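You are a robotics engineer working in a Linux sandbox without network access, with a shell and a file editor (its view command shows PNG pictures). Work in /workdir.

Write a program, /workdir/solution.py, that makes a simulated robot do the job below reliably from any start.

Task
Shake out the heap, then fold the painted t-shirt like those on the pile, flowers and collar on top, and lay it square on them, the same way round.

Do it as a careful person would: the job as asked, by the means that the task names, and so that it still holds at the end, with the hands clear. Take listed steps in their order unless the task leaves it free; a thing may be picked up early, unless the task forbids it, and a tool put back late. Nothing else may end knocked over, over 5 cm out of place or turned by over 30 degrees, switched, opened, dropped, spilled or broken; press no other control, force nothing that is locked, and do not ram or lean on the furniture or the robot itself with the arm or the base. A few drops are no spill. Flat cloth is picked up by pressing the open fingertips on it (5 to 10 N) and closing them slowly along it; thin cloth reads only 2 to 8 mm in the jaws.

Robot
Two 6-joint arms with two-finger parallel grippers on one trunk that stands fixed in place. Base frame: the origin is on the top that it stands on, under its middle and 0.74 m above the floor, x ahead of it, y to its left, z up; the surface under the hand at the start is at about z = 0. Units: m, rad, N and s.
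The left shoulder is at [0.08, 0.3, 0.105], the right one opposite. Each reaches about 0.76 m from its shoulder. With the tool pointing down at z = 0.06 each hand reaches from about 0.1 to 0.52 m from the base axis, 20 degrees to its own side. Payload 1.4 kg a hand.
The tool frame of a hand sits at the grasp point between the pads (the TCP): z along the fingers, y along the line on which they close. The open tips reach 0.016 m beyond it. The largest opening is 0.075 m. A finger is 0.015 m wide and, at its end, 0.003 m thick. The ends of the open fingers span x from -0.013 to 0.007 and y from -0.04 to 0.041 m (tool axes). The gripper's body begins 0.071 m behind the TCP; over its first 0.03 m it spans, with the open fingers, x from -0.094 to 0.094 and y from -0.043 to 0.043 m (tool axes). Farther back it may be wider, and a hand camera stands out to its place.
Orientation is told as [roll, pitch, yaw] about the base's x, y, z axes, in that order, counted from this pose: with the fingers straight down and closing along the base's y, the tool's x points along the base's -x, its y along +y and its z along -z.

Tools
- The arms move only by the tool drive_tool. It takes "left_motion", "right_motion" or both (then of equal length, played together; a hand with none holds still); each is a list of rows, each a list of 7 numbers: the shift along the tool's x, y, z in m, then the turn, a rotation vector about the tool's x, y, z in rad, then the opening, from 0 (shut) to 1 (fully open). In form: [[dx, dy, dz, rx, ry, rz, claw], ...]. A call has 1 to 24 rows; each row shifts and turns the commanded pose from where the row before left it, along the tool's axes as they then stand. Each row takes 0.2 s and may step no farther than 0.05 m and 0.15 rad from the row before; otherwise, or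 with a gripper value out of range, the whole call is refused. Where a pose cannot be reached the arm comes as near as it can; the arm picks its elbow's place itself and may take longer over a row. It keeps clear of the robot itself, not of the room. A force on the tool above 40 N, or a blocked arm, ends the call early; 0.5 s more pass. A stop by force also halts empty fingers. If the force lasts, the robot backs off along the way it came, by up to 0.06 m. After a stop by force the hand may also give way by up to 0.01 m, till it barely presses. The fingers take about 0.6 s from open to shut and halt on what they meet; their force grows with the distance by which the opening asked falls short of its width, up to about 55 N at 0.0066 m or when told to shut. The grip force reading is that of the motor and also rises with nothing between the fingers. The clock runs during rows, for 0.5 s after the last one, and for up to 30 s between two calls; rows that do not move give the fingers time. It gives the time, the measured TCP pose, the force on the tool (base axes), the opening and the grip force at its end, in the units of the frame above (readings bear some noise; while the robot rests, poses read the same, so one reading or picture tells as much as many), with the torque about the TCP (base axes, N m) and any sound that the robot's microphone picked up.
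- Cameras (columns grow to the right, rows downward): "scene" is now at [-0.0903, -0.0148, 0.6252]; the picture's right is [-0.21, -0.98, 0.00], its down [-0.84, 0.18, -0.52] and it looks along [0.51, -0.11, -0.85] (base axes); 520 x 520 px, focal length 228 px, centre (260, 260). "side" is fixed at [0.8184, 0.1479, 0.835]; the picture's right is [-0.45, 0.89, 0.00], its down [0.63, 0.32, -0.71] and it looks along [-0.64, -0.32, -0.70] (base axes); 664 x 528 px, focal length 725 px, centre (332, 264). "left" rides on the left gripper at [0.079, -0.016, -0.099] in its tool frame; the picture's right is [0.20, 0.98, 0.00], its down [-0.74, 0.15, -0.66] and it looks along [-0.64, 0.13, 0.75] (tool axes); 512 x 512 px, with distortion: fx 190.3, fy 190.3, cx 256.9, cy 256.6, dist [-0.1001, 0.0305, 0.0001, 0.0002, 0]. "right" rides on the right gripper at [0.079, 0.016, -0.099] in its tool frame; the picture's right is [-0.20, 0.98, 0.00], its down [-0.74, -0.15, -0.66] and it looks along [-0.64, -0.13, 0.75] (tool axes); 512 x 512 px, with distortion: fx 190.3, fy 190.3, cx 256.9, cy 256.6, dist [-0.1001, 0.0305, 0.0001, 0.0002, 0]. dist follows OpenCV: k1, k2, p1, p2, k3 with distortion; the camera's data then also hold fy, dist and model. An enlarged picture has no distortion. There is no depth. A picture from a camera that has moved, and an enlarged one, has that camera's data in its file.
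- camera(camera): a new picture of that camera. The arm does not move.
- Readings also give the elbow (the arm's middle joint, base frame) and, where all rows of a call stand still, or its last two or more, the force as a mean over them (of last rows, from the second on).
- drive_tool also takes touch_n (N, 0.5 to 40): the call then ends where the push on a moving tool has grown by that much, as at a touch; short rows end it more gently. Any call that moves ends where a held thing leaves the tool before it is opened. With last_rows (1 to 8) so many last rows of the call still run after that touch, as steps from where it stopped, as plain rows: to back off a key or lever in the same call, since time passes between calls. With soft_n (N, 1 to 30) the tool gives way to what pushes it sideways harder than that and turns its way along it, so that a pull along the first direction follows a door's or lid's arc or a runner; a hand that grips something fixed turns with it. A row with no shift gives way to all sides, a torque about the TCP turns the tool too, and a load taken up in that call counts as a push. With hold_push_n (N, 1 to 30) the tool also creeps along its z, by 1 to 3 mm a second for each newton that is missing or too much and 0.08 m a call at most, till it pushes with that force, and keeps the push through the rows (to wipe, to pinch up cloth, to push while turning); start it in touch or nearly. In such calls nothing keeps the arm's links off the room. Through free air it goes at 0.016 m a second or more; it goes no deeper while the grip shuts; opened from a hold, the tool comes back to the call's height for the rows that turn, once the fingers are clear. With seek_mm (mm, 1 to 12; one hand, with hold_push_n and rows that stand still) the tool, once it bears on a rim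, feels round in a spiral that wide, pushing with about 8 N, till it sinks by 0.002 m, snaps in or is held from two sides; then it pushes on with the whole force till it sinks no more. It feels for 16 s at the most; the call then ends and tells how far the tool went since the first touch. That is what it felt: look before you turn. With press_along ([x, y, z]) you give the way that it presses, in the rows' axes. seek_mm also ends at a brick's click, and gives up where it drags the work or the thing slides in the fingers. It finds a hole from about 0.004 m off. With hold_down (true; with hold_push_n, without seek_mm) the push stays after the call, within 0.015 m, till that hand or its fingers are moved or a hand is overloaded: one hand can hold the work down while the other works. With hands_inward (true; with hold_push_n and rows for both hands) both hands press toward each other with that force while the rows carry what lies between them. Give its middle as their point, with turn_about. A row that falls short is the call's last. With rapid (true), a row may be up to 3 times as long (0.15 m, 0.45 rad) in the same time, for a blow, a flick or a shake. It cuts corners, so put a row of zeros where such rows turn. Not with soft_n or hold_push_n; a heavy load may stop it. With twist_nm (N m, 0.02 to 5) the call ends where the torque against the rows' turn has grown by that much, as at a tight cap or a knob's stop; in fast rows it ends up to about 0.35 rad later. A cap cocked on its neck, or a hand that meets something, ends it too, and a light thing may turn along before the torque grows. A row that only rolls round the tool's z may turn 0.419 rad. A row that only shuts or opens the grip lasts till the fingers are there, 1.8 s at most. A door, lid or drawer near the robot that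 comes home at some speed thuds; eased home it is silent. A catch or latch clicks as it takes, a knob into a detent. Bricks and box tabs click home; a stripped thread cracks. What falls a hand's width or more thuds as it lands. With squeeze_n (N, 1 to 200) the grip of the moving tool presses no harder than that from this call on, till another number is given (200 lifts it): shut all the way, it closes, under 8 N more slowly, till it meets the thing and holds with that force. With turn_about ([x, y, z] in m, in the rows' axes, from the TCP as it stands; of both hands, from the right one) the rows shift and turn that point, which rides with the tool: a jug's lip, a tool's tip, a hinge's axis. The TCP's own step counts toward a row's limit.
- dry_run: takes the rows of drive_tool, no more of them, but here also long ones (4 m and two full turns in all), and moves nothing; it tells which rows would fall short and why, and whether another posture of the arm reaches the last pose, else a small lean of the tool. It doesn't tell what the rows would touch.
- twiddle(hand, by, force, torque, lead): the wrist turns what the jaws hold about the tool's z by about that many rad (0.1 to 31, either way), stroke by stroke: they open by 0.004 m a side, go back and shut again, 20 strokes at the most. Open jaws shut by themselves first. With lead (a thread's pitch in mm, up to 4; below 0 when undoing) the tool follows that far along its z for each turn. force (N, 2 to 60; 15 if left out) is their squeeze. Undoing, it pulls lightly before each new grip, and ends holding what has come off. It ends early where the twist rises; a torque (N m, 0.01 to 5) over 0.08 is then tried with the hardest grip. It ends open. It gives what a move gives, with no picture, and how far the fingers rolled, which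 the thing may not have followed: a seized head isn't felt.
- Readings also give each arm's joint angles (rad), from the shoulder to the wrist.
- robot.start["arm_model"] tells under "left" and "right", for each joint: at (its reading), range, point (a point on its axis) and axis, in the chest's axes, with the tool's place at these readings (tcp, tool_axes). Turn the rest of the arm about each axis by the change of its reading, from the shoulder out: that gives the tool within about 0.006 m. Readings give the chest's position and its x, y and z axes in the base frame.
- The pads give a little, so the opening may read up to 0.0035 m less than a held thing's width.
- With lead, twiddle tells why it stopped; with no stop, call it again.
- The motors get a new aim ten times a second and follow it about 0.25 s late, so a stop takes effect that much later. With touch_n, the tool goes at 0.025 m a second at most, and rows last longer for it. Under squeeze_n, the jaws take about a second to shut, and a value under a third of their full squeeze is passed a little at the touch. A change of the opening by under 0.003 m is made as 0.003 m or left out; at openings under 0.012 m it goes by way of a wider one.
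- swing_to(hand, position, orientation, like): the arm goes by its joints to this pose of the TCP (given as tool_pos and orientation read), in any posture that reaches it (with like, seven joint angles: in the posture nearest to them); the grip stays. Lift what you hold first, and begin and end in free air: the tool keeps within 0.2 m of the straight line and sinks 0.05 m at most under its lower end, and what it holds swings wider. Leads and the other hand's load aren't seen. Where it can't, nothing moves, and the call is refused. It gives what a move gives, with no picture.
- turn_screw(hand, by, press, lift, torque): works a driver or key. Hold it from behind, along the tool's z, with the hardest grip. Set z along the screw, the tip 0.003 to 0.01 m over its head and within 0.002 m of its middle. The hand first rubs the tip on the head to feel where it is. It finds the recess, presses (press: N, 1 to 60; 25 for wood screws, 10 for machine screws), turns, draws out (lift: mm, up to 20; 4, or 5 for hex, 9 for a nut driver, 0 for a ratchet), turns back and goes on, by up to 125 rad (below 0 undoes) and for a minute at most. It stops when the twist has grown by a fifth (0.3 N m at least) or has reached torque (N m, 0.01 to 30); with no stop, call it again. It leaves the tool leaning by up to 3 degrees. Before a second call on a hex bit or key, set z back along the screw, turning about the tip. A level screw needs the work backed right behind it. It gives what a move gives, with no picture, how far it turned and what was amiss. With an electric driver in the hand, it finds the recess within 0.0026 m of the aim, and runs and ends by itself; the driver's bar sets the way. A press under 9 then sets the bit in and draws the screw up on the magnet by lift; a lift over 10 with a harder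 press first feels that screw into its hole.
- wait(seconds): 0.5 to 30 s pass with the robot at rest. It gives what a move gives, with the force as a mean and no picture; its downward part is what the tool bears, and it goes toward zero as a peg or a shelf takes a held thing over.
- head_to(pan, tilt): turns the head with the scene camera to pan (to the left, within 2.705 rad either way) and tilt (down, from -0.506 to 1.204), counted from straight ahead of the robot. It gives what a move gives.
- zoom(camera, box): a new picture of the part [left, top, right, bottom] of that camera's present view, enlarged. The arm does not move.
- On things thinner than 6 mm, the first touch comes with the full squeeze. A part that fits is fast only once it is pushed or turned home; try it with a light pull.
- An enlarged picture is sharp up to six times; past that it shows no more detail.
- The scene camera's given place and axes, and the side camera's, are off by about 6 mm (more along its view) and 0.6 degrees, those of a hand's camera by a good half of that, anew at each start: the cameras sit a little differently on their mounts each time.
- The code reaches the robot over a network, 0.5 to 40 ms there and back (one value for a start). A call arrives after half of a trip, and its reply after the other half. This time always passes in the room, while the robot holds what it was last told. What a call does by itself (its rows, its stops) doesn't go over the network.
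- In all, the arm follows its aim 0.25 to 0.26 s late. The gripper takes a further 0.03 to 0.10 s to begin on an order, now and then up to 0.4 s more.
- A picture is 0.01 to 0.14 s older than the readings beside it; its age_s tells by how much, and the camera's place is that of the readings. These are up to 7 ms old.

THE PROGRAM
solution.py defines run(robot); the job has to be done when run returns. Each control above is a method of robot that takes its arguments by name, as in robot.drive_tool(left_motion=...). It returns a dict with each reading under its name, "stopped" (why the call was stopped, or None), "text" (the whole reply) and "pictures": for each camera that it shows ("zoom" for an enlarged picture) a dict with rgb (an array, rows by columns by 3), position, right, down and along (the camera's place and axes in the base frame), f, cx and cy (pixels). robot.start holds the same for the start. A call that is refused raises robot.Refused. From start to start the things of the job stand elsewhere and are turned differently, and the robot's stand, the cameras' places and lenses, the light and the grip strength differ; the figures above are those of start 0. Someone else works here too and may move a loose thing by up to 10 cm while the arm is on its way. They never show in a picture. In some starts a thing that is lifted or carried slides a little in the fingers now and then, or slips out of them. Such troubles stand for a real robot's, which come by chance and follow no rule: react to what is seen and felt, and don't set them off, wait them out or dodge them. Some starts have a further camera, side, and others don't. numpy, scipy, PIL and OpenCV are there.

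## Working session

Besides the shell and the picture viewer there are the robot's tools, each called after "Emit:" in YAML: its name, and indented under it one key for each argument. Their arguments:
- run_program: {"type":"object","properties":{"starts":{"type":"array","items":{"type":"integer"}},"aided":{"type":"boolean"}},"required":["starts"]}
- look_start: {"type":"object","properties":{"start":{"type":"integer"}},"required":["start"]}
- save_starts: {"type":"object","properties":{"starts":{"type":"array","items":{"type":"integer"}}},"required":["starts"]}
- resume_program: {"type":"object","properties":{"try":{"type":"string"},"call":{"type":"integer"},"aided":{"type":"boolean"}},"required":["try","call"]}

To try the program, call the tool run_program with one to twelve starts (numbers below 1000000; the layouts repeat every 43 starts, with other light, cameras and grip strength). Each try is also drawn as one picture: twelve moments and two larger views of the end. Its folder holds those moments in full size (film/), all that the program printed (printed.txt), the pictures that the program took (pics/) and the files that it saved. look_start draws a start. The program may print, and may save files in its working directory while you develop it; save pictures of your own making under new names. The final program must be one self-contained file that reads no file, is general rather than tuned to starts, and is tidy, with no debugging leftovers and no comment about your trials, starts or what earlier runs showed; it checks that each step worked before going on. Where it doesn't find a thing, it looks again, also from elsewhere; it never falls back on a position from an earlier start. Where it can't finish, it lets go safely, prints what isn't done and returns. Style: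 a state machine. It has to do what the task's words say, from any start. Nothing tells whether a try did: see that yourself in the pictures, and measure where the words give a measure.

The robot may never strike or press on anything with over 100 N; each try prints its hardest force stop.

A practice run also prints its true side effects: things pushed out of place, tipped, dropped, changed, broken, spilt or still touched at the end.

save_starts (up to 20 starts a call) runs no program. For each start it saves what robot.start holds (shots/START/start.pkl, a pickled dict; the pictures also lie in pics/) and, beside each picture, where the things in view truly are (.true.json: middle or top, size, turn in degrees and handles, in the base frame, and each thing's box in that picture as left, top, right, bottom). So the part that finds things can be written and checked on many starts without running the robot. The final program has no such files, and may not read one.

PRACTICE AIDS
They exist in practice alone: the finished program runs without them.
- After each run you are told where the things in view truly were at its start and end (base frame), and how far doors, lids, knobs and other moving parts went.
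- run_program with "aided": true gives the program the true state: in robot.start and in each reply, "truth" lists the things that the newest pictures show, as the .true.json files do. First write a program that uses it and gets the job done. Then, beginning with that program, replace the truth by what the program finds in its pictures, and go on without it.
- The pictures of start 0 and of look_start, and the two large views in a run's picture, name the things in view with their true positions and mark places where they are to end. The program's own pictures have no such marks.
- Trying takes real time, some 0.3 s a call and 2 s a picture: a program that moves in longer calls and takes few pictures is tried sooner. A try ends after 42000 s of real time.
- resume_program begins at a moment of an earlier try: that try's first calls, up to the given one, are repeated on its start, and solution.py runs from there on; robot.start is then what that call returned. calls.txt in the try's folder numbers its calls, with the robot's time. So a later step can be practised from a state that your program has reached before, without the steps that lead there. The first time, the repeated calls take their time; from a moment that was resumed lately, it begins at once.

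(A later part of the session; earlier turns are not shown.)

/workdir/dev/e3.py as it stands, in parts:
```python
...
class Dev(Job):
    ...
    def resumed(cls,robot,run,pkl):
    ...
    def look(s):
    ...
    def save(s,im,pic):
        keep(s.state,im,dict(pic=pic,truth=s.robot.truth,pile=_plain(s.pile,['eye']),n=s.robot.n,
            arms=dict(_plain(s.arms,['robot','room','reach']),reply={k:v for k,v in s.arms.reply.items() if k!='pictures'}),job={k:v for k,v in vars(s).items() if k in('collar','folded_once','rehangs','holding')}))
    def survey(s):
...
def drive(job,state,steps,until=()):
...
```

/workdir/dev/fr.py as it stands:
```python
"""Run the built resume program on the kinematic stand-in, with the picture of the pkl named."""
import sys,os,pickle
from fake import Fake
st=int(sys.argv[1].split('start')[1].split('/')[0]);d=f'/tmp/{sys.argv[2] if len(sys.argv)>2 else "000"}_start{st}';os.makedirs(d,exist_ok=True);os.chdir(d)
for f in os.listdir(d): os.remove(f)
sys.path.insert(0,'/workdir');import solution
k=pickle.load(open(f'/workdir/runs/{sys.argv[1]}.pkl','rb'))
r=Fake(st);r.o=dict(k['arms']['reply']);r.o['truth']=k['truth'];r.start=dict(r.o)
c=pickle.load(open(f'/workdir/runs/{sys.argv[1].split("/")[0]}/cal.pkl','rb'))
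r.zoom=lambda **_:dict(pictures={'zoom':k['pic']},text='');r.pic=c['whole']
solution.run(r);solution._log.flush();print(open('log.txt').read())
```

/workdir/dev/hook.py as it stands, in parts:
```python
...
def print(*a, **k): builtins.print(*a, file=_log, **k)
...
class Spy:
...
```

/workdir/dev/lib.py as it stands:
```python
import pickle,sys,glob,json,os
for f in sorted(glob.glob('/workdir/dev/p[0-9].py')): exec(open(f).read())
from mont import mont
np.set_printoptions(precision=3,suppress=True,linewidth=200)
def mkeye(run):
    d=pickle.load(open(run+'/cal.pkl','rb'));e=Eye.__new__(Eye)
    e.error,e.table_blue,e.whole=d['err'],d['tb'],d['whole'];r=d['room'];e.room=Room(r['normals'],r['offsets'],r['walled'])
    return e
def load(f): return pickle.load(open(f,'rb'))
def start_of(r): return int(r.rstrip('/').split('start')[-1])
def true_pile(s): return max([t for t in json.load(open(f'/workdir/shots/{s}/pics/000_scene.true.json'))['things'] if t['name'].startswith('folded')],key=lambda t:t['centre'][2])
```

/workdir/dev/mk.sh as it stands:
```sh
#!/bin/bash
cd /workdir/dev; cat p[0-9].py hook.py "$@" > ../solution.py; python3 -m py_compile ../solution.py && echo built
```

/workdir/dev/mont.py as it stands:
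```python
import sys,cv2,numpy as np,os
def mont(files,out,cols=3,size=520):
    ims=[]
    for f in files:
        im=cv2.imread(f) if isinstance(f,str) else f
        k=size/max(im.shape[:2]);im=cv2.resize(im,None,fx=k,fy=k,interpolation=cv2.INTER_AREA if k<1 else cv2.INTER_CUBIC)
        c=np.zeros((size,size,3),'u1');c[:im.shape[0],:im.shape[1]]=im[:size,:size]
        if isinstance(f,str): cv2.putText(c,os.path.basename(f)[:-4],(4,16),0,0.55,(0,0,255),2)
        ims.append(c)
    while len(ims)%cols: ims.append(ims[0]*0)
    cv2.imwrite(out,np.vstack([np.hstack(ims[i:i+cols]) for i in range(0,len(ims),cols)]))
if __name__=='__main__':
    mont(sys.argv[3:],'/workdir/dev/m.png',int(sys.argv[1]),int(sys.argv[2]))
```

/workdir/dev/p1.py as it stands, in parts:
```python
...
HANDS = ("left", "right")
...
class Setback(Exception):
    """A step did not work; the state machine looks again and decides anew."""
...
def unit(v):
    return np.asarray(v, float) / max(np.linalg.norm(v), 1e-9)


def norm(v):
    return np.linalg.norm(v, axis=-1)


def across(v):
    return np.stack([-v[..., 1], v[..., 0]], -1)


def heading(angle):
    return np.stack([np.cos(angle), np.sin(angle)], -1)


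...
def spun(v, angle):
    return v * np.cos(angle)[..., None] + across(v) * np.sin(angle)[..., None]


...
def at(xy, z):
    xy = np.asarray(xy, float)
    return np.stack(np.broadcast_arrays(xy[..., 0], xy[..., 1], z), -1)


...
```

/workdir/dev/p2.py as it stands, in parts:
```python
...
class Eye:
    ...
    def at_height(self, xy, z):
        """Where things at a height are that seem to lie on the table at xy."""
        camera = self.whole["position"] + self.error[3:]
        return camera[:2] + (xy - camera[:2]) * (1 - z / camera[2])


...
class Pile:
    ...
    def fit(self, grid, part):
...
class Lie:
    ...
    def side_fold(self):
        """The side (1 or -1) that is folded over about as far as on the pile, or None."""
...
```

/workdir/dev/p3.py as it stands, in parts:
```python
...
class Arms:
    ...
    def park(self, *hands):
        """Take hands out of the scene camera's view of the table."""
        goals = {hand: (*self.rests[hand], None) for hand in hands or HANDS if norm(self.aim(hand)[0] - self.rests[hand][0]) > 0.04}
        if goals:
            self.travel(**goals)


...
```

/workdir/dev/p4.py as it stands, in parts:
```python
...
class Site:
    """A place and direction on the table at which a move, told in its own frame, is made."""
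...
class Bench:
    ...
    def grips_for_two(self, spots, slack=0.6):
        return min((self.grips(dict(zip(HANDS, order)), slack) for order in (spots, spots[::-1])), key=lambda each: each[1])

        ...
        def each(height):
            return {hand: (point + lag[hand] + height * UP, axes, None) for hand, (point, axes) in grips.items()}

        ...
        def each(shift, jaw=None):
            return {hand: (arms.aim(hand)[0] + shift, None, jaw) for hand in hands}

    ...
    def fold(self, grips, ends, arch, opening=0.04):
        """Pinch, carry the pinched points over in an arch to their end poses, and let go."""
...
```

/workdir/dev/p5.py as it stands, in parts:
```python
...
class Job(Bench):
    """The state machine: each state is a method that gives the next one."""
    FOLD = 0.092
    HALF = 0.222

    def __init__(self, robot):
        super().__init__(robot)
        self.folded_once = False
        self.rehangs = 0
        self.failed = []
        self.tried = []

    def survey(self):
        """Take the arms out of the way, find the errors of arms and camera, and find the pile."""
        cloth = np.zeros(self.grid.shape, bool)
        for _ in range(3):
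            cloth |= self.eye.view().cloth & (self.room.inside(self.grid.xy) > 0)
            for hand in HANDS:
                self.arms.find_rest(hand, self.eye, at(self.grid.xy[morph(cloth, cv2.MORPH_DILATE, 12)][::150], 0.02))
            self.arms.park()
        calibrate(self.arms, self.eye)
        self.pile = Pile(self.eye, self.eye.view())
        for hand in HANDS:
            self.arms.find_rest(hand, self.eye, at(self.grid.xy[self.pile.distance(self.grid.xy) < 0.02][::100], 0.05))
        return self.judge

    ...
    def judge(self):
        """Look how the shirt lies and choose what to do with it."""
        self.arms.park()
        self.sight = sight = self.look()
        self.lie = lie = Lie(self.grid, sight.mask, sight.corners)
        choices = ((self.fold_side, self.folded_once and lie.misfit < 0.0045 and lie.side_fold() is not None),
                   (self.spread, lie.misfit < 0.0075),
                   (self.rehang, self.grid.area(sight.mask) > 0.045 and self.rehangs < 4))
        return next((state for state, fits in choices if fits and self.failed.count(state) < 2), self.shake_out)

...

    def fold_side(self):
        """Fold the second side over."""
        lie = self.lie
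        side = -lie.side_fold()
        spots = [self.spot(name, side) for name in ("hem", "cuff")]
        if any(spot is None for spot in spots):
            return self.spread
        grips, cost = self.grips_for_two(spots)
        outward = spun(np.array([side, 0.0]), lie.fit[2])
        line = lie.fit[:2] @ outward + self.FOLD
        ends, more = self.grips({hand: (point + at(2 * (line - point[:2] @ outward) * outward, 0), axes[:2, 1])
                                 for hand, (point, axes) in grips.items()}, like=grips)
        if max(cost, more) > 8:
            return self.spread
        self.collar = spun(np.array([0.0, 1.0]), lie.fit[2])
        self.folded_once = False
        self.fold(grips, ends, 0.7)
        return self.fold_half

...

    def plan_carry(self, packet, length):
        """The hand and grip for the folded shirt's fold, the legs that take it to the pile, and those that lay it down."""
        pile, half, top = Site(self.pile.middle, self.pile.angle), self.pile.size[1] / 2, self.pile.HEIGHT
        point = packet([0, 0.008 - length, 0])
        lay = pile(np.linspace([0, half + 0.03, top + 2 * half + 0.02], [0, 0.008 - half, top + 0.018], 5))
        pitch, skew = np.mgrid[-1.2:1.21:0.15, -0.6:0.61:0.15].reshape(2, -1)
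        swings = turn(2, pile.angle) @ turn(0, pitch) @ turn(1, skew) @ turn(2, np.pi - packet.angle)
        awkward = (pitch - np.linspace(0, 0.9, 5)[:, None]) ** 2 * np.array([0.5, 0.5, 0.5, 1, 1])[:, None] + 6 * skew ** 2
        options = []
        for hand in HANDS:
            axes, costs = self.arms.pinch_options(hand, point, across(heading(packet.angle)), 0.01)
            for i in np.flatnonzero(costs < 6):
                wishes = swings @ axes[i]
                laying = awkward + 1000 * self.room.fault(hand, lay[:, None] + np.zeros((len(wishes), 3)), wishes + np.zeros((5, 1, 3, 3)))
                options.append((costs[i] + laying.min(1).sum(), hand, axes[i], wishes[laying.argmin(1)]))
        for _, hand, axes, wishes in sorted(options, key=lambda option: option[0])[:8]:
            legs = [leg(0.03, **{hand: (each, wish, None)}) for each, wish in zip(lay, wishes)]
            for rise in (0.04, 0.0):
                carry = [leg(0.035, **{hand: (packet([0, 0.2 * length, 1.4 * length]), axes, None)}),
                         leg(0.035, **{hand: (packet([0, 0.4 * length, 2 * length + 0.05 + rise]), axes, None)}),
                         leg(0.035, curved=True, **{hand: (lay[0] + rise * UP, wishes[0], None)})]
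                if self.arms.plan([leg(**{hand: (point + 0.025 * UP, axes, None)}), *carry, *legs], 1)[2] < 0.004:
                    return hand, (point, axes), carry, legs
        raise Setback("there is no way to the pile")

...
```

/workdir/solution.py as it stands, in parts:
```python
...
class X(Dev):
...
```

```bash
cd /workdir/dev; for f in ../runs/019_start21 ../runs/020_start21; do cut -c1-230 $f/log.txt; done; cat > z.py <<'E'
"""usage: z.py cols size files  (pkl -> close-up of the shirt, jpg as it is)"""
import sys,pickle,cv2,numpy as np
from mont import mont
ims=[]
for f in sys.argv[3:]:
    if not f.endswith('.pkl'): ims.append(f);continue
    d=pickle.load(open(f,'rb'));im=d['pic']['rgb'][...,::-1]
    b=cv2.morphologyEx((im[...,0].astype(int)-im[...,2]>45).astype('u1'),cv2.MORPH_OPEN,np.ones((3,3)))
    n,l,st,c=cv2.connectedComponentsWithStats(b);x,y,w,h,_=st[1+st[1:,4].argmax()];r=max(w,h)//2+12;cx,cy=x+w//2,y+h//2
    im=im[max(cy-r,0):cy+r,max(cx-r,0):cx+r]
    im=np.ascontiguousarray(np.clip(im*1.35,0,255).astype('u1'));cv2.putText(im,f.split('/')[-2].replace('start','s')+' '+f.split('/')[-1][1:4],(3,12),0,r/500+0.1,(0,0,255),1)
    ims.append(im)
mont(ims,'m.png',int(sys.argv[1]),int(sys.argv[2]))
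E
python3 z.py 3 440 ../runs/019_start21/k00[23]*.jpg ../runs/019_start21/k004*.pkl ../runs/020_start21/k002*.jpg ../runs/020_start21/k003*.pkl
```

```text
STATE judge call 134 t 0 wall 4
TRUTH [[0.498, -0.098, 0.002], [0.362, -0.197, 0.016], [0.191, 0.095, 0.005], [0.403, 0.218, 0.001]] [0.172, 0.173, 0.002] 0.73 0.029
LOOK judge 3.6 area 0.11 pile [0.623 0.218] 184
KEEP k001_judge 135
STATE fold_side call 135 t 0 wall 6
COST 0.3978275827499427 0.21125293315004445
PINCH {'left': (array([0.417, 0.218]), array([ 0. , -0. , -0.6])), 'right': (array([ 0.517, -0.072]), array([0.19, 0.25, 0.9 ]))}
  [136 drive_tool wall 1 dt 217.1 t 217.1] L [0.4179, 0.2124, 0.0705] F[-0.6, -0.2, 1.8] w 0.0366 R [0.5198, -0.0732, 0.0636] F[-5.9, -2.7, -2.6] w 0.0366
  [137 drive_tool wall 7 dt 1.5 t 218.6] L [0.4184, 0.2137, 0.0183] F[3.3, 0.1, 8.2] w 0.0366 R [0.5155, -0.0757, 0.0206] F[1.8, 2.2, 9.5] w 0.0366
  [138 drive_tool wall 23 dt 2.9 t 221.5] L [0.4204, 0.2101, 0.0177] F[0.9, -0.2, 7.4] w 0.0026 R [0.5135, -0.0797, 0.0204] F[-1.5, 0.8, 10.2] w 0.0022
  [139 drive_tool wall 9 dt 1.1 t 222.6] L [0.4152, 0.2121, 0.04] F[-1.5, 0.2, -0.5] w 0.0026 R [0.5163, -0.0774, 0.0399] F[-8.3, -4.7, -2.5] w 0.0022
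  [140 drive_tool wall 29 dt 3.4 t 226.0] L [0.1727, 0.0721, 0.0395] F[0.1, 2.6, 0.5] w 0.0026 R [0.4309, -0.142, 0.0285] F[1.5, 1.2, 1.2] w 0.0022
KEEP k002_cam_left 
KEEP k003_cam_right 
  [143 drive_tool wall 141 dt 16.2 t 242.2] L [0.1724, 0.0768, 0.094] F[-0.4, 1.4, -2.0] w 0.03 R [0.4322, -0.1436, 0.0859] F[-1.7, -0.5, -2.7] w 0.0303
  [144 drive_tool wall 6 dt 1.6 t 243.8] L [0.3571, 0.3203, 0.1727] F[-1.1, -0.7, -1.2] w 0.03 R [0.5733, -0.1985, 0.1736] F[-3.7, 0.5, -1.5] w 0.0303
TRUTH [[0.422, -0.144, 0.013], [0.372, -0.191, 0.016], [0.192, 0.093, 0.005], [0.172, 0.079, 0.036]] [0.173, 0.171, 0.002] 0.45 0.054
LOOK fold_side  area 0.068 pile [0.623 0.218] 184
KEEP k004_fold_side 145
STATE judge call 134 t 0 wall 3
TRUTH [[0.498, -0.098, 0.002], [0.362, -0.197, 0.016], [0.191, 0.095, 0.005], [0.403, 0.218, 0.001]] [0.172, 0.173, 0.002] 0.73 0.029
LOOK judge 3.6 area 0.11 pile [0.623 0.218] 184
KEEP k001_judge 135
STATE fold_side call 135 t 0 wall 6
COST 0.12079136207276113 0.020460080020938822
PINCH {'left': (array([0.424, 0.214]), array([ 0.  , -0.  ,  0.93]))}
  [136 drive_tool wall 2 dt 217.1 t 217.1] L [0.4231, 0.2069, 0.0689] F[-3.1, 0.9, 0.9] w 0.0366
  [137 drive_tool wall 8 dt 1.5 t 218.6] L [0.4216, 0.2071, 0.0167] F[2.4, 0.1, 8.8] w 0.0366
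  [138 drive_tool wall 21 dt 2.4 t 221.0] L [0.4178, 0.2064, 0.0165] F[-1.3, -0.9, 6.3] w 0.0019
  [139 drive_tool wall 10 dt 1.1 t 222.1] L [0.4199, 0.2064, 0.0378] F[0.0, 0.5, -1.4] w 0.0019
  [140 drive_tool wall 22 dt 2.6 t 224.7] L [0.284, 0.1116, 0.0331] F[1.1, -0.3, 1.2] w 0.0019
KEEP k002_cam_left 
  [142 drive_tool wall 13 dt 2.5 t 227.2] L [0.2657, 0.0988, 0.0887] F[-0.2, 0.5, -1.3] w 0.0303
  [143 drive_tool wall 1 dt 1.6 t 228.8] L [0.3565, 0.3223, 0.1713] F[-1.1, -0.7, -1.6] w 0.0303
TRUTH [[0.498, -0.098, 0.002], [0.362, -0.197, 0.016], [0.193, 0.096, 0.005], [0.306, 0.121, 0.026]] [0.173, 0.176, 0.002] 0.68 0.031
LOOK fold_side  area 0.104 pile [0.623 0.218] 184
KEEP k003_fold_side 144
COST 0.38799735074660546 0.05912453283880047
PINCH {'left': (array([0.323, 0.22 ]), array([ 0.  , -0.  ,  0.51])), 'right': (array([ 0.517, -0.074]), array([0.19, 0.25, 0.89]))}
  [145 drive_tool wall 1 dt 2.1 t 230.9] L [0.3217, 0.2129, 0.0662] F[2.3, -1.4, 0.8] w 0.0363 R [0.5215, -0.078, 0.066] F[-6.1, -3.4, -2.0] w 0.0366
  [146 drive_tool wall 7 dt 1.5 t 232.4] L [0.3226, 0.2132, 0.0185] F[0.9, 0.3, 9.9] w 0.0363 R [0.5138, -0.0785, 0.0206] F[-3.2, -2.4, 8.1] w 0.0366
  [147 drive_tool wall 19 dt 2.4 t 234.8] L [0.3194, 0.2095, 0.0184] F[-0.8, -1.3, 9.1] w 0.0 R [0.5114, -0.0822, 0.0206] F[0.1, -0.2, 10.3] w 0.0022
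  [148 drive_tool wall 10 dt 1.3 t 236.1] L [0.3218, 0.2124, 0.0409] F[-0.6, -0.2, -0.4] w 0.0 R [0.5147, -0.0805, 0.0394] F[-2.8, 0.0, -0.7] w 0.0022 !! ['stopped in row 3 (left hand): the held thing left the tool; the commanded 
SETBACK stopped in row 3 (left hand): the held thing left the tool; the commanded pose is now the measured one
```

View /workdir/dev/m.png

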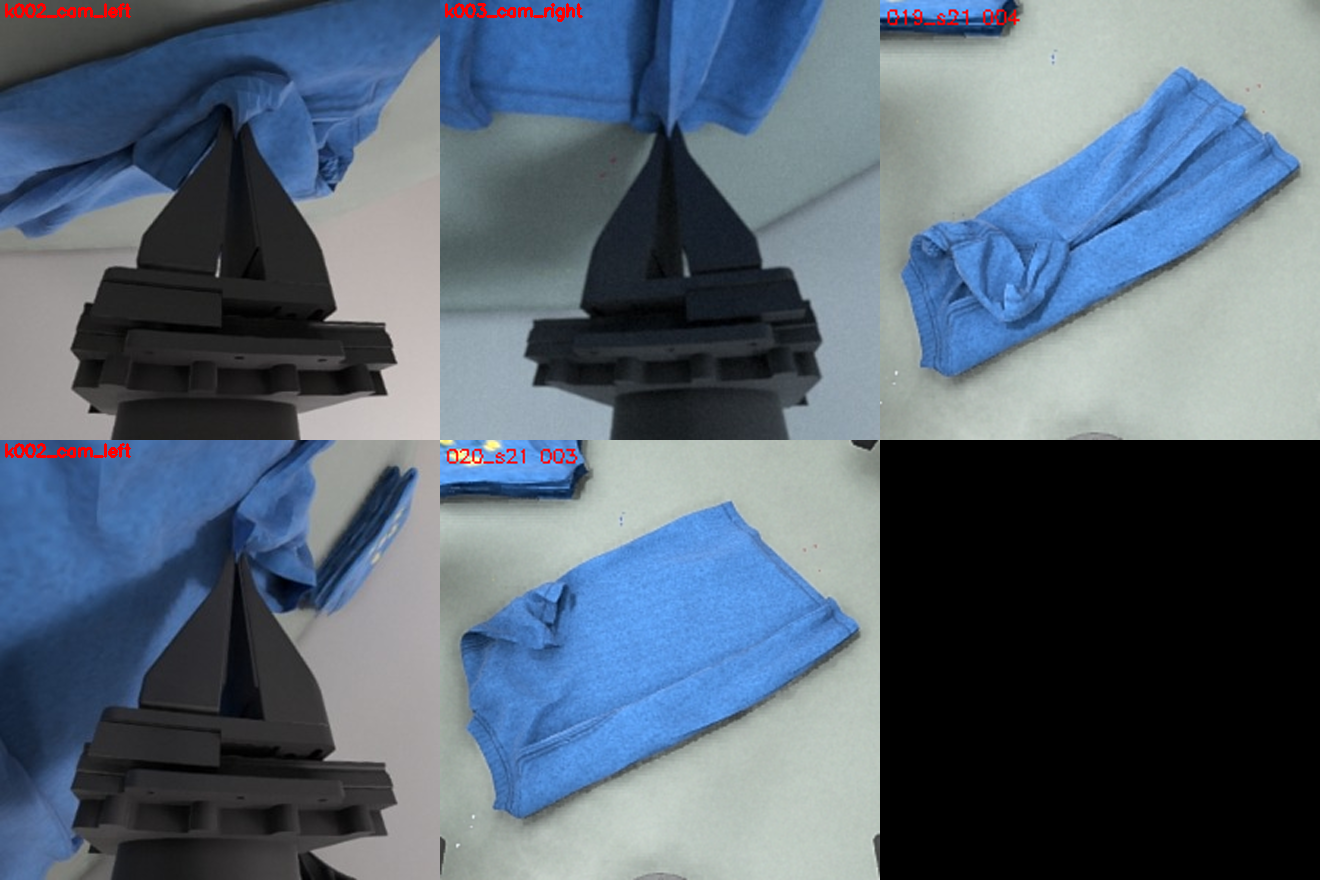

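```bash
cd /workdir/dev; tail -8 ../runs/019_start21/calls.txt; python3 - <<'E'
s=open('p5.py').read()
old=s[s.index('    def fold_side(self):'):s.index('    def plan_carry')]
new='''    def fold_sleeve(self):
        """Fold the sleeve that still lies out onto the back."""
        lie = self.lie
        side = -lie.side_fold()
        self.collar, self.open_side = spun(np.array([0.0, 1.0]), lie.fit[2]), side
        shirt = Site(lie.fit[:2], lie.fit[2])
        outward = spun(unit([side, -0.3]), shirt.angle)
        point = self.edge(shirt([0.235 * side, -0.125, 0]), outward, 0.01, 0.003)
        grips, cost = min((self.grips({hand: (point, outward)}) for hand in HANDS), key=lambda each: each[1])
        ends, more = self.grips({hand: (shirt([0.075 * side, -0.125, 0]), outward) for hand in grips}, like=grips)
        if max(cost, more) > 8:
            return self.spread
        self.folded_once = False
        self.fold(grips, ends, 0.8)
        return self.fold_side

    def edge(self, point, outward, inset, height):
        """The point so far inside the shirt's edge, which lies at a height, in line with a point near that edge."""
        rim = self.eye.at_height(self.sight.rim, height)
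        offsets = rim - point[:2]
        return at(rim[(np.abs(offsets @ across(outward)) + 0.2 * np.abs(offsets @ outward)).argmin()] - inset * outward, 0)

    def box(self, height):
        """Look at the folded shirt; gives its frame, whose y points to the collar, and its half width and half length."""
        self.arms.park()
        self.sight = self.look()
        rim = self.eye.at_height(self.sight.rim, height)
        degrees = cv2.minAreaRect(rim.astype(np.float32))[2]
        angle = max(np.radians(degrees + np.arange(4) * 90), key=lambda angle: across(heading(angle)) @ self.collar)
        low, high = np.percentile(spun(rim, -angle), [4, 96], axis=0)
        self.collar = across(heading(angle))
        return Site(spun((low + high) / 2, angle), angle), (high - low) / 2

    def fold_side(self):
        """Fold the second side over."""
        shirt, (width, length) = self.box(0.006)
        side = self.open_side
        outward = side * heading(shirt.angle)
        hem = self.edge(shirt([side * width, 0.022 - length, 0]), outward, 0.009, 0.003)
        shoulder = self.edge(shirt([side * width, length - 0.075, 0]), outward, 0.018, 0.012)
        grips, cost = self.grips_for_two([(hem, outward), (shoulder, outward)], 0.4)
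        line = shirt.origin @ outward - width + self.WIDTH
        ends = {}
        for hand, (point, _) in grips.items():
            apart = 0.012 * np.sign((point[:2] - shirt.origin) @ self.collar) * self.collar
            ends[hand] = point + at(2 * (line - point[:2] @ outward) * outward + apart, 0), outward
        ends, more = self.grips(ends, 0.4, grips)
        if max(cost, more) > 10:
            raise Setback("the side is out of reach")
        self.fold(grips, ends, 0.8)
        return self.fold_half

    def fold_half(self):
        """Fold the hem up to the shoulders."""
        strip, (width, length) = self.box(0.008)
        along = self.collar
        grips, cost = self.grips_for_two([(self.edge(strip([side * (width - 0.025), -length, 0]), -along, 0.012, 0.005), along)
                                          for side in (1, -1)], 0.4)
        line = strip.origin @ along + length - self.HALF
        ends, more = self.grips({hand: (point + at((2 * (line - point[:2] @ along) - 0.01) * along, 0.015), along)
                                 for hand, (point, _) in grips.items()}, 0.4, grips)
        if max(cost, more) > 10:
            raise Setback("the hem is out of reach")
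        self.fold(grips, ends, 0.7)
        return self.stack

'''
s=s.replace(old,new)
s=s.replace('''        self.arms.park()
        self.sight = self.look()
        packet, (_, length) = self.box(self.sight, 0.012)
''','''        packet, (_, length) = self.box(0.014)
''')
s=s.replace("    FOLD = 0.092\n    HALF = 0.222\n","    WIDTH = 0.195\n    HALF = 0.229\n").replace("((self.fold_side, self.folded_once","((self.fold_sleeve, self.folded_once")
open('p5.py','w').write(s)
s=open('e3.py').read()
s=s.replace("('collar','folded_once'","('collar','open_side','folded_once'")
open('e3.py','w').write(s)
E
cat > r.py <<'E'
def run(robot):
    job=Dev.resumed(Spy(robot),'020_start21','k003_fold_side');job.open_side=1
    drive(job,job.fold_side,4)
E
./mk.sh e3.py r.py; python3 fr.py 020_start21/k003_fold_side| cut -c1-200 | grep -v '^  \['
```

```text
138 221.5 s drive_tool
139 222.6 s drive_tool
140 226.0 s drive_tool
141 226.0 s camera
142 226.1 s camera
143 242.2 s drive_tool
144 243.8 s drive_tool
145 243.8 s zoom
built
STATE fold_side call 144 t 0 wall 4
TRUTH [[0.498, -0.098, 0.002], [0.362, -0.197, 0.016], [0.193, 0.096, 0.005], [0.306, 0.121, 0.026]] [0.173, 0.176, 0.002] 0.68 0.031
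LOOK fold_side  area 0.104 pile [0.623 0.218] 184
KEEP k001_fold_side 145
BOX [0.317 0.023] 32.0 [0.262 0.422]
PINCH {'left': (array([0.324, 0.187]), array([ 0.  , -0.  ,  0.62])), 'right': (array([ 0.515, -0.076]), array([ 0.06,  0.2 , -1.85]))}
STATE fold_half call 151 t 12.0 wall 4
TRUTH [[0.498, -0.098, 0.002], [0.362, -0.197, 0.016], [0.193, 0.096, 0.005], [0.306, 0.121, 0.026]] [0.173, 0.176, 0.002] 0.68 0.031
LOOK fold_half  area 0.104 pile [0.623 0.218] 184
KEEP k002_fold_half 153
BOX [0.316 0.023] 32.0 [0.261 0.42 ]
PINCH {'left': (array([ 0.505, -0.083]), array([ 0.59, -0.22, -0.32])), 'right': (array([ 0.332, -0.208]), array([ 0.1 , -0.01, -0.05]))}
STATE stack call 159 t 26.1 wall 5
TRUTH [[0.498, -0.098, 0.002], [0.362, -0.197, 0.016], [0.193, 0.096, 0.005], [0.306, 0.121, 0.026]] [0.173, 0.176, 0.002] 0.68 0.031
LOOK stack  area 0.104 pile [0.623 0.218] 184
KEEP k003_stack 161
BOX [0.312 0.022] 32.0 [0.259 0.416]
SETBACK there is no way to the pile
STATE recover call 161 t 28.8 wall 6
```

```bash
cd /workdir/dev; ls ../runs | tail -3; tail -4 ../solution.py; tail -6 ../runs/020_start21/calls.txt
```

```text
018_start21
019_start21
020_start21
RUN=int((re.findall(r'(\d+)_start',os.getcwd()) or [0])[-1])
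def run(robot):
    job=Dev.resumed(Spy(robot),'020_start21','k003_fold_side');job.open_side=1
    drive(job,job.fold_side,4)
143 228.8 s drive_tool
144 228.8 s zoom
145 230.9 s drive_tool
146 232.4 s drive_tool
147 234.8 s drive_tool
148 236.1 s drive_tool
```

Emit:
resume_program:
  try: "020_start21"
  call: 144
  aided: true

```text
start 21: the program ran to its end; ended at 282 s after 27 calls; force stops 0; side effects: none; picture: runs/021_start21/film.png
truly, at the start (base frame, m): painted t-shirt middle [0.194, 0.111, 0.028], its own corners (two of the hem, then the upper outer ends) [[0.147, 0.065, 0.002], [0.237, 0.048, 0.002], [0.276, 0.061, 0.001], [0.1, 0.112, 0.001]], the middle of its top edge [0.26, 0.188, 0.002], 20% lying open; folded blue t-shirt middle [0.613, 0.212, 0.031], turned -176.0 degrees; folded blue t-shirt middle [0.619, 0.207, 0.01], turned -178.0 degrees
truly, at the end (base frame, m): painted t-shirt middle [0.626, 0.196, 0.062], its own corners (two of the hem, then the upper outer ends) [[0.602, 0.195, 0.043], [0.589, 0.134, 0.043], [0.56, 0.093, 0.031], [0.732, 0.123, 0.02]], the middle of its top edge [0.641, 0.132, 0.043], 27% lying open; folded blue t-shirt middle [0.617, 0.208, 0.031], turned -176.0 degrees; folded blue t-shirt middle [0.623, 0.204, 0.01], turned -179.0 degrees; teal painted ornament middle [0.522, -0.405, 0.59], turned 180.0 degrees; pink painted ornament middle [0.412, -0.405, 0.56], turned -110.0 degrees
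```

```bash
cd /workdir/dev; f=../runs/021_start21; cut -c1-200 $f/log.txt; python3 z.py 2 600 $f/k002*.pkl $f/k003*.pkl $f/k004*.jpg $f/k005*.jpg
```

```text
STATE fold_side call 144 t 0 wall 2
TRUTH [[0.498, -0.098, 0.002], [0.362, -0.197, 0.016], [0.193, 0.096, 0.005], [0.306, 0.121, 0.026]] [0.173, 0.176, 0.002] 0.68 0.031
LOOK fold_side  area 0.104 pile [0.623 0.218] 184
KEEP k001_fold_side 145
BOX [0.317 0.023] 32.0 [0.262 0.421]
PINCH {'left': (array([0.324, 0.187]), array([ 0.  , -0.  ,  0.61])), 'right': (array([ 0.515, -0.076]), array([ 0.06,  0.2 , -1.85]))}
  [146 drive_tool wall 2 dt 234.2 t 234.2] L [0.3244, 0.1815, 0.0667] F[0.2, -0.1, 1.9] w 0.0403 R [0.5209, -0.0743, 0.0675] F[-7.4, -4.8, -2.8] w 0.0396
  [147 drive_tool wall 11 dt 1.6 t 235.8] L [0.3228, 0.1798, 0.0191] F[0.6, 0.4, 10.9] w 0.0403 R [0.5135, -0.0751, 0.0244] F[0.7, 1.3, 9.1] w 0.0396
  [148 drive_tool wall 31 dt 2.3 t 238.1] L [0.319, 0.1772, 0.0186] F[-0.6, 0.6, 9.4] w 0.0041 R [0.5097, -0.0796, 0.0244] F[-3.7, -0.9, 9.3] w 0.003
  [149 drive_tool wall 18 dt 1.3 t 239.4] L [0.3191, 0.179, 0.0401] F[-0.3, 0.4, -0.2] w 0.0041 R [0.512, -0.0756, 0.0409] F[-4.2, -3.3, -2.0] w 0.003
  [150 drive_tool wall 21 dt 2.4 t 241.8] L [0.26, 0.1559, 0.0322] F[1.3, -1.6, 0.5] w 0.0041 R [0.4269, -0.144, 0.0318] F[-0.6, 0.0, 1.7] w 0.0026
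  [151 drive_tool wall 17 dt 2.5 t 244.3] L [0.2379, 0.1455, 0.0867] F[0.9, 0.8, -1.0] w 0.03 R [0.4102, -0.1594, 0.0919] F[-2.7, -0.7, -1.3] w 0.0303
STATE fold_half call 151 t 244.3 wall 105
  [152 drive_tool wall 1 dt 1.8 t 246.1] L [0.356, 0.3231, 0.1724] F[1.9, 0.1, 0.8] w 0.03 R [0.5764, -0.1969, 0.1729] F[-5.2, -2.0, -2.7] w 0.0303
TRUTH [[0.423, -0.141, 0.01], [0.368, -0.19, 0.016], [0.199, 0.101, 0.005], [0.272, 0.114, 0.005]] [0.177, 0.182, 0.002] 0.53 0.044
LOOK fold_half  area 0.081 pile [0.623 0.218] 184
KEEP k002_fold_half 153
BOX [0.296 0.012] 28.0 [0.198 0.423]
PINCH {'left': (array([ 0.452, -0.122]), array([0.48, 0.42, 0.67])), 'right': (array([ 0.327, -0.2  ]), array([0.1 , 0.02, 0.21]))}
  [154 drive_tool wall 2 dt 2.8 t 248.9] L [0.4497, -0.115, 0.0625] F[-6.4, 5.4, -1.8] w 0.0389 R [0.3327, -0.2038, 0.0585] F[2.0, 0.1, 0.2] w 0.0403
  [155 drive_tool wall 7 dt 1.5 t 250.4] L [0.4484, -0.1165, 0.0228] F[3.8, -2.7, 10.1] w 0.0389 R [0.3288, -0.2041, 0.0198] F[-0.4, -1.6, 10.4] w 0.0403
  [156 drive_tool wall 17 dt 2.3 t 252.7] L [0.4435, -0.1171, 0.0222] F[0.5, 0.3, 10.6] w 0.0026 R [0.3289, -0.1957, 0.0188] F[-1.7, 0.4, 13.3] w 0.0056
  [157 drive_tool wall 14 dt 1.9 t 254.6] L [0.4473, -0.1185, 0.0407] F[-1.7, 2.0, -0.4] w 0.0026 R [0.3271, -0.2025, 0.0357] F[0.2, 0.8, -0.6] w 0.0033
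  [158 drive_tool wall 28 dt 3.8 t 258.4] L [0.2853, 0.175, 0.0508] F[-1.1, -1.1, -0.7] w 0.0026 R [0.1684, 0.1177, 0.0497] F[1.1, 2.1, 0.5] w 0.003
  faults [0.007, 0.007, 0.009] {'left': array([0.29, 0.18, 0.03]), 'right': array([0.16, 0.11, 0.03])}
  [159 drive_tool wall 15 dt 1.9 t 260.3] L [0.2721, 0.1995, 0.1077] F[-0.4, 0.7, -2.1] w 0.0303 R [0.1545, 0.1396, 0.1055] F[0.8, -4.2, -1.3] w 0.03
STATE stack call 159 t 260.3 wall 190
  [160 drive_tool wall 3 dt 2.4 t 262.7] L [0.3542, 0.3225, 0.172] F[-2.2, -1.5, -1.8] w 0.0303 R [0.5782, -0.1979, 0.1711] F[6.4, 1.7, 3.1] w 0.03
  faults [0.005, 0.005, 0.02, 0.022, 0.035, 0.013] {'left': array([0.36, 0.33, 0.16]), 'right': array([ 0.58, -0.2 ,  0.16])}
TRUTH [[0.275, 0.163, 0.055], [0.192, 0.152, 0.02], [0.203, 0.095, 0.005], [0.276, 0.109, 0.005]] [0.182, 0.178, 0.003] 0.28 0.061
LOOK stack  area 0.043 pile [0.623 0.218] 184
KEEP k003_stack 161
BOX [0.251 0.096] 28.0 [0.197 0.222]
PINCH {'left': (array([0.299, 0.005]), array([ 0.14, -0.61, -1.33]))}
  [162 drive_tool wall 1 dt 2.0 t 264.7] L [0.288, -0.0028, 0.0775] F[0.1, -0.4, 1.7] w 0.0503
  [163 drive_tool wall 8 dt 1.7 t 266.4] L [0.2877, 0.0005, 0.0184] F[-1.6, 0.2, 9.0] w 0.0503
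  [164 drive_tool wall 19 dt 2.4 t 268.8] L [0.2857, 0.0081, 0.0173] F[-1.5, 0.8, 10.6] w 0.0063
  [165 drive_tool wall 13 dt 1.6 t 270.4] L [0.2901, 0.0043, 0.0381] F[-1.0, 2.7, -0.8] w 0.0037
  [166 drive_tool wall 36 dt 5.3 t 275.7] L [0.6194, 0.0823, 0.3299] F[-4.4, 1.3, -5.3] w 0.0033
KEEP k004_carry 
  [168 drive_tool wall 25 dt 3.4 t 279.1] L [0.6056, 0.3267, 0.0742] F[0.6, -0.5, 1.9] w 0.0033
  [169 drive_tool wall 9 dt 2.0 t 281.1] L [0.6022, 0.3583, 0.1265] F[-6.0, -2.6, -1.8] w 0.0303
STATE inspect call 169 t 281.1 wall 305
  [170 drive_tool wall 1 dt 1.3 t 282.4] L [0.3579, 0.3247, 0.1729] F[0.3, 0.1, -1.4] w 0.0303
FINAL {'name': 'painted t-shirt', 'centre': [0.626, 0.196, 0.062], 'corners': [[0.693, 0.289, 0.057], [0.533, 0.262, 0.061], [0.546, 0.094, 0.037], [0.741, 0.111, 0.05]], 'top_z': 0.105, 'own_corners'
  own [array([0.022, 0.022, 0.043]), array([0.04 , 0.081, 0.043]), array([0.072, 0.12 , 0.031]), array([-0.102,  0.103,  0.02 ]), array([-0.012,  0.087,  0.043])]
KEEP k005_inspect 171
```

View /workdir/dev/m.png

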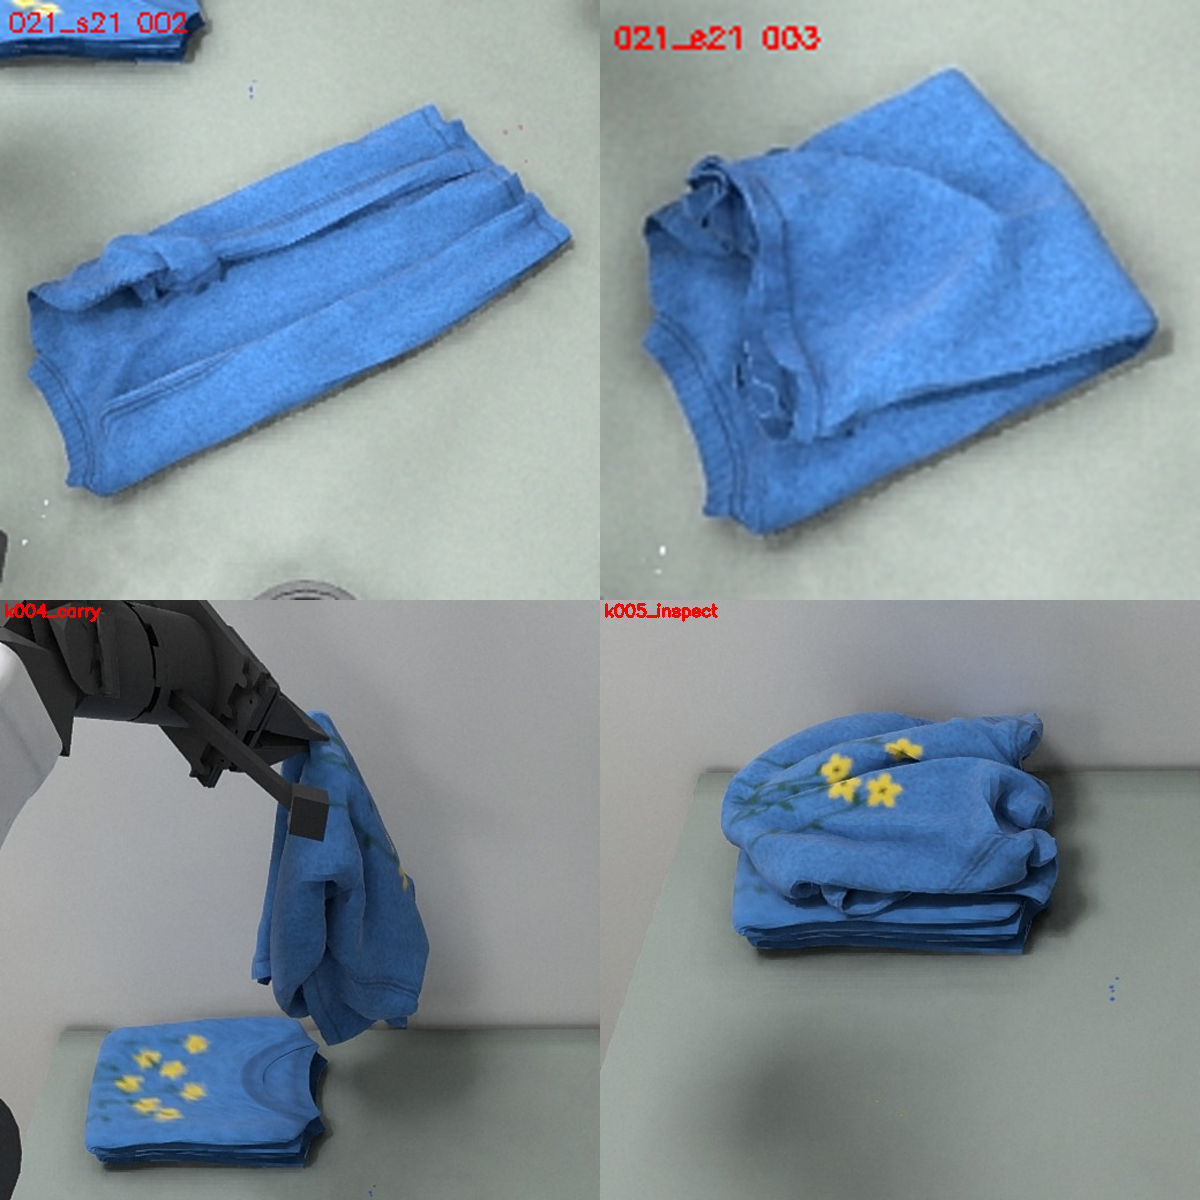

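```bash
cd /workdir/dev; cat t15.py; python3 - <<'E'
import json,numpy as np
for s in range(33):
    T={}
    import glob
    for f in glob.glob(f'/workdir/shots/{s}/pics/*.true.json'):
        for t in json.load(open(f))['things']: T[(t['name'],t['centre'][2])]=t
    p=sorted([t for t in T.values() if t['name'].startswith('folded')],key=lambda t:-t['centre'][2])
    if not p: print(s,'none');continue
    t=p[0];c=np.array(t['centre'][:2]);a=np.radians(t['yaw']);X=np.array([np.cos(a),np.sin(a)]);Y=np.array([-X[1],X[0]])
    out=[]
    for nm,sy in(('collar',1),('fold',-1)):
        for sx in(1,-1):
            q=c+sx*0.075*X+sy*0.105*Y
            out.append(f"{nm}{sx:+d} L{np.linalg.norm(q-[0.06,0.3])-0.02:.2f} R{np.linalg.norm(q-[0.06,-0.3])-0.02:.2f}")
    print(s,len(p),t['centre'],t['size'],t['yaw'],' | '.join(out))
E
```

```text
exec(open('lib.py').read())
import time
class Stub: pass
def world(s):
    st=load(f'../shots/{s}/start.pkl');r=Stub();r.start=st
    room,_=find_table(st['pictures']['scene'])
    t=true_pile(s);p=Pile.__new__(Pile);p.middle=np.array(t['centre'][:2]);p.size=np.array([0.189,0.229]);p.angle=np.radians(t['yaw'])
    b=Job.__new__(Job);b.room=room;b.grid=Eye.GRID;e=Eye.__new__(Eye);e.room=room;e.whole=st['pictures']['scene'];e.error=np.zeros(6);b.eye=e;b.arms=Arms(r,e);b.reach=b.arms.reach;b.holding=set();b.pile=p
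    return b,t
if __name__=='__main__':
  for s in range(33):
    b,t=world(s)
    o=np.argsort(bearing(b.room.normals))
    print(s,b.pile.middle,np.degrees(b.pile.angle).round(),[(int(np.degrees(bearing(b.room.normals[k]))),round(b.room.offsets[k],2),'W' if b.room.walled[k] else '') for k in o if b.room.normals[k,0]>-0.5].__repr__().replace('np.float64',''),[round(float(b.room.clearance(b.arms.balls(h))),3) for h in HANDS])
0 2 [0.589, -0.306, 0.031] [0.189, 0.229, 0.021] 146.0 collar+1 L0.75 R0.39 | collar-1 L0.89 R0.53 | fold+1 L0.69 R0.52 | fold-1 L0.84 R0.63
1 2 [0.513, -0.234, 0.031] [0.189, 0.229, 0.021] 154.0 collar+1 L0.67 R0.32 | collar-1 L0.79 R0.46 | fold+1 L0.57 R0.45 | fold-1 L0.72 R0.56
2 2 [0.542, 0.139, 0.031] [0.189, 0.229, 0.021] 162.0 collar+1 L0.43 R0.50 | collar-1 L0.57 R0.59 | fold+1 L0.42 R0.70 | fold-1 L0.57 R0.76
3 2 [0.558, 0.186, 0.031] [0.189, 0.229, 0.021] 147.0 collar+1 L0.39 R0.56 | collar-1 L0.54 R0.60 | fold+1 L0.47 R0.77 | fold-1 L0.60 R0.80
4 2 [0.537, 0.2, 0.031] [0.189, 0.229, 0.021] -168.0 collar+1 L0.46 R0.55 | collar-1 L0.58 R0.69 | fold+1 L0.36 R0.68 | fold-1 L0.51 R0.79
5 2 [0.59, 0.162, 0.031] [0.189, 0.229, 0.021] -172.0 collar+1 L0.51 R0.56 | collar-1 L0.64 R0.70 | fold+1 L0.42 R0.69 | fold-1 L0.57 R0.80
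6 2 [0.52, 0.153, 0.031] [0.189, 0.229, 0.021] -153.0 collar+1 L0.50 R0.53 | collar-1 L0.59 R0.68 | fold+1 L0.34 R0.60 | fold-1 L0.46 R0.73
7 2 [0.487, -0.223, 0.031] [0.189, 0.229, 0.021] 110.0 collar+1 L0.55 R0.30 | collar-1 L0.70 R0.34 | fold+1 L0.63 R0.51 | fold-1 L0.76 R0.53
8 2 [0.56, 0.184, 0.031] [0.189, 0.229, 0.021] -155.0 collar+1 L0.51 R0.58 | collar-1 L0.62 R0.72 | fold+1 L0.37 R0.65 | fold-1 L0.50 R0.78
9 2 [0.496, 0.227, 0.031] [0.189, 0.229, 0.021] 166.0 collar+1 L0.35 R0.54 | collar-1 L0.50 R0.61 | fold+1 L0.37 R0.73 | fold-1 L0.51 R0.79
10 2 [0.519, 0.132, 0.031] [0.189, 0.229, 0.021] -150.0 collar+1 L0.52 R0.52 | collar-1 L0.60 R0.67 | fold+1 L0.34 R0.57 | fold-1 L0.45 R0.71
11 2 [0.38, 0.403, 0.031] [0.189, 0.229, 0.021] -131.0 collar+1 L0.33 R0.66 | collar-1 L0.44 R0.80 | fold+1 L0.20 R0.72 | fold-1 L0.35 R0.86
12 2 [0.568, 0.194, 0.031] [0.189, 0.229, 0.021] -147.0 collar+1 L0.53 R0.60 | collar-1 L0.63 R0.75 | fold+1 L0.37 R0.65 | fold-1 L0.49 R0.79
13 2 [0.378, 0.366, 0.031] [0.189, 0.229, 0.021] -151.0 collar+1 L0.29 R0.60 | collar-1 L0.41 R0.73 | fold+1 L0.22 R0.73 | fold-1 L0.37 R0.84
14 2 [0.561, 0.135, 0.031] [0.189, 0.229, 0.021] -172.0 collar+1 L0.50 R0.53 | collar-1 L0.62 R0.66 | fold+1 L0.40 R0.65 | fold-1 L0.54 R0.76
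15 2 [0.512, -0.183, 0.031] [0.189, 0.229, 0.021] 121.0 collar+1 L0.55 R0.33 | collar-1 L0.70 R0.38 | fold+1 L0.60 R0.54 | fold-1 L0.74 R0.57
16 2 [0.535, -0.264, 0.031] [0.189, 0.229, 0.021] 153.0 collar+1 L0.70 R0.34 | collar-1 L0.83 R0.48 | fold+1 L0.61 R0.46 | fold-1 L0.76 R0.58
17 2 [0.49, -0.306, 0.031] [0.189, 0.229, 0.021] 134.0 collar+1 L0.67 R0.28 | collar-1 L0.82 R0.41 | fold+1 L0.64 R0.45 | fold-1 L0.79 R0.54
18 2 [0.604, -0.247, 0.031] [0.189, 0.229, 0.021] 135.0 collar+1 L0.68 R0.40 | collar-1 L0.83 R0.51 | fold+1 L0.68 R0.57 | fold-1 L0.83 R0.66
19 2 [0.511, -0.262, 0.031] [0.189, 0.229, 0.021] 145.0 collar+1 L0.67 R0.31 | collar-1 L0.81 R0.44 | fold+1 L0.60 R0.46 | fold-1 L0.75 R0.56
20 2 [0.506, -0.16, 0.031] [0.189, 0.229, 0.021] 131.0 collar+1 L0.55 R0.32 | collar-1 L0.70 R0.40 | fold+1 L0.56 R0.53 | fold-1 L0.71 R0.57
21 2 [0.613, 0.212, 0.031] [0.189, 0.229, 0.021] -176.0 collar+1 L0.50 R0.61 | collar-1 L0.64 R0.74 | fold+1 L0.45 R0.75 | fold-1 L0.60 R0.86
22 2 [0.578, 0.167, 0.031] [0.189, 0.229, 0.021] 159.0 collar+1 L0.44 R0.55 | collar-1 L0.59 R0.63 | fold+1 L0.47 R0.75 | fold-1 L0.61 R0.81
23 2 [0.534, -0.173, 0.031] [0.189, 0.229, 0.021] 129.0 collar+1 L0.57 R0.35 | collar-1 L0.72 R0.42 | fold+1 L0.60 R0.55 | fold-1 L0.74 R0.60
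24 2 [0.544, 0.156, 0.031] [0.189, 0.229, 0.021] -167.0 collar+1 L0.49 R0.53 | collar-1 L0.60 R0.67 | fold+1 L0.37 R0.65 | fold-1 L0.51 R0.76
25 2 [0.564, 0.126, 0.031] [0.189, 0.229, 0.021] -161.0 collar+1 L0.53 R0.54 | collar-1 L0.64 R0.68 | fold+1 L0.39 R0.62 | fold-1 L0.52 R0.75
26 2 [0.549, 0.212, 0.031] [0.189, 0.229, 0.021] 178.0 collar+1 L0.43 R0.56 | collar-1 L0.57 R0.67 | fold+1 L0.40 R0.73 | fold-1 L0.55 R0.82
27 2 [0.559, 0.175, 0.031] [0.189, 0.229, 0.021] -165.0 collar+1 L0.50 R0.56 | collar-1 L0.61 R0.70 | fold+1 L0.38 R0.67 | fold-1 L0.52 R0.79
28 2 [0.52, 0.212, 0.031] [0.189, 0.229, 0.021] -173.0 collar+1 L0.43 R0.54 | collar-1 L0.56 R0.67 | fold+1 L0.35 R0.69 | fold-1 L0.50 R0.79
29 2 [0.548, 0.177, 0.031] [0.189, 0.229, 0.021] 161.0 collar+1 L0.41 R0.54 | collar-1 L0.56 R0.61 | fold+1 L0.43 R0.73 | fold-1 L0.58 R0.79
30 2 [0.509, 0.221, 0.031] [0.189, 0.229, 0.021] -160.0 collar+1 L0.44 R0.55 | collar-1 L0.56 R0.69 | fold+1 L0.32 R0.67 | fold-1 L0.47 R0.79
31 2 [0.524, 0.187, 0.031] [0.189, 0.229, 0.021] 147.0 collar+1 L0.36 R0.54 | collar-1 L0.51 R0.57 | fold+1 L0.44 R0.75 | fold-1 L0.57 R0.77
32 2 [0.612, -0.22, 0.031] [0.189, 0.229, 0.021] 126.0 collar+1 L0.65 R0.41 | collar-1 L0.80 R0.49 | fold+1 L0.69 R0.61 | fold-1 L0.84 R0.67
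```

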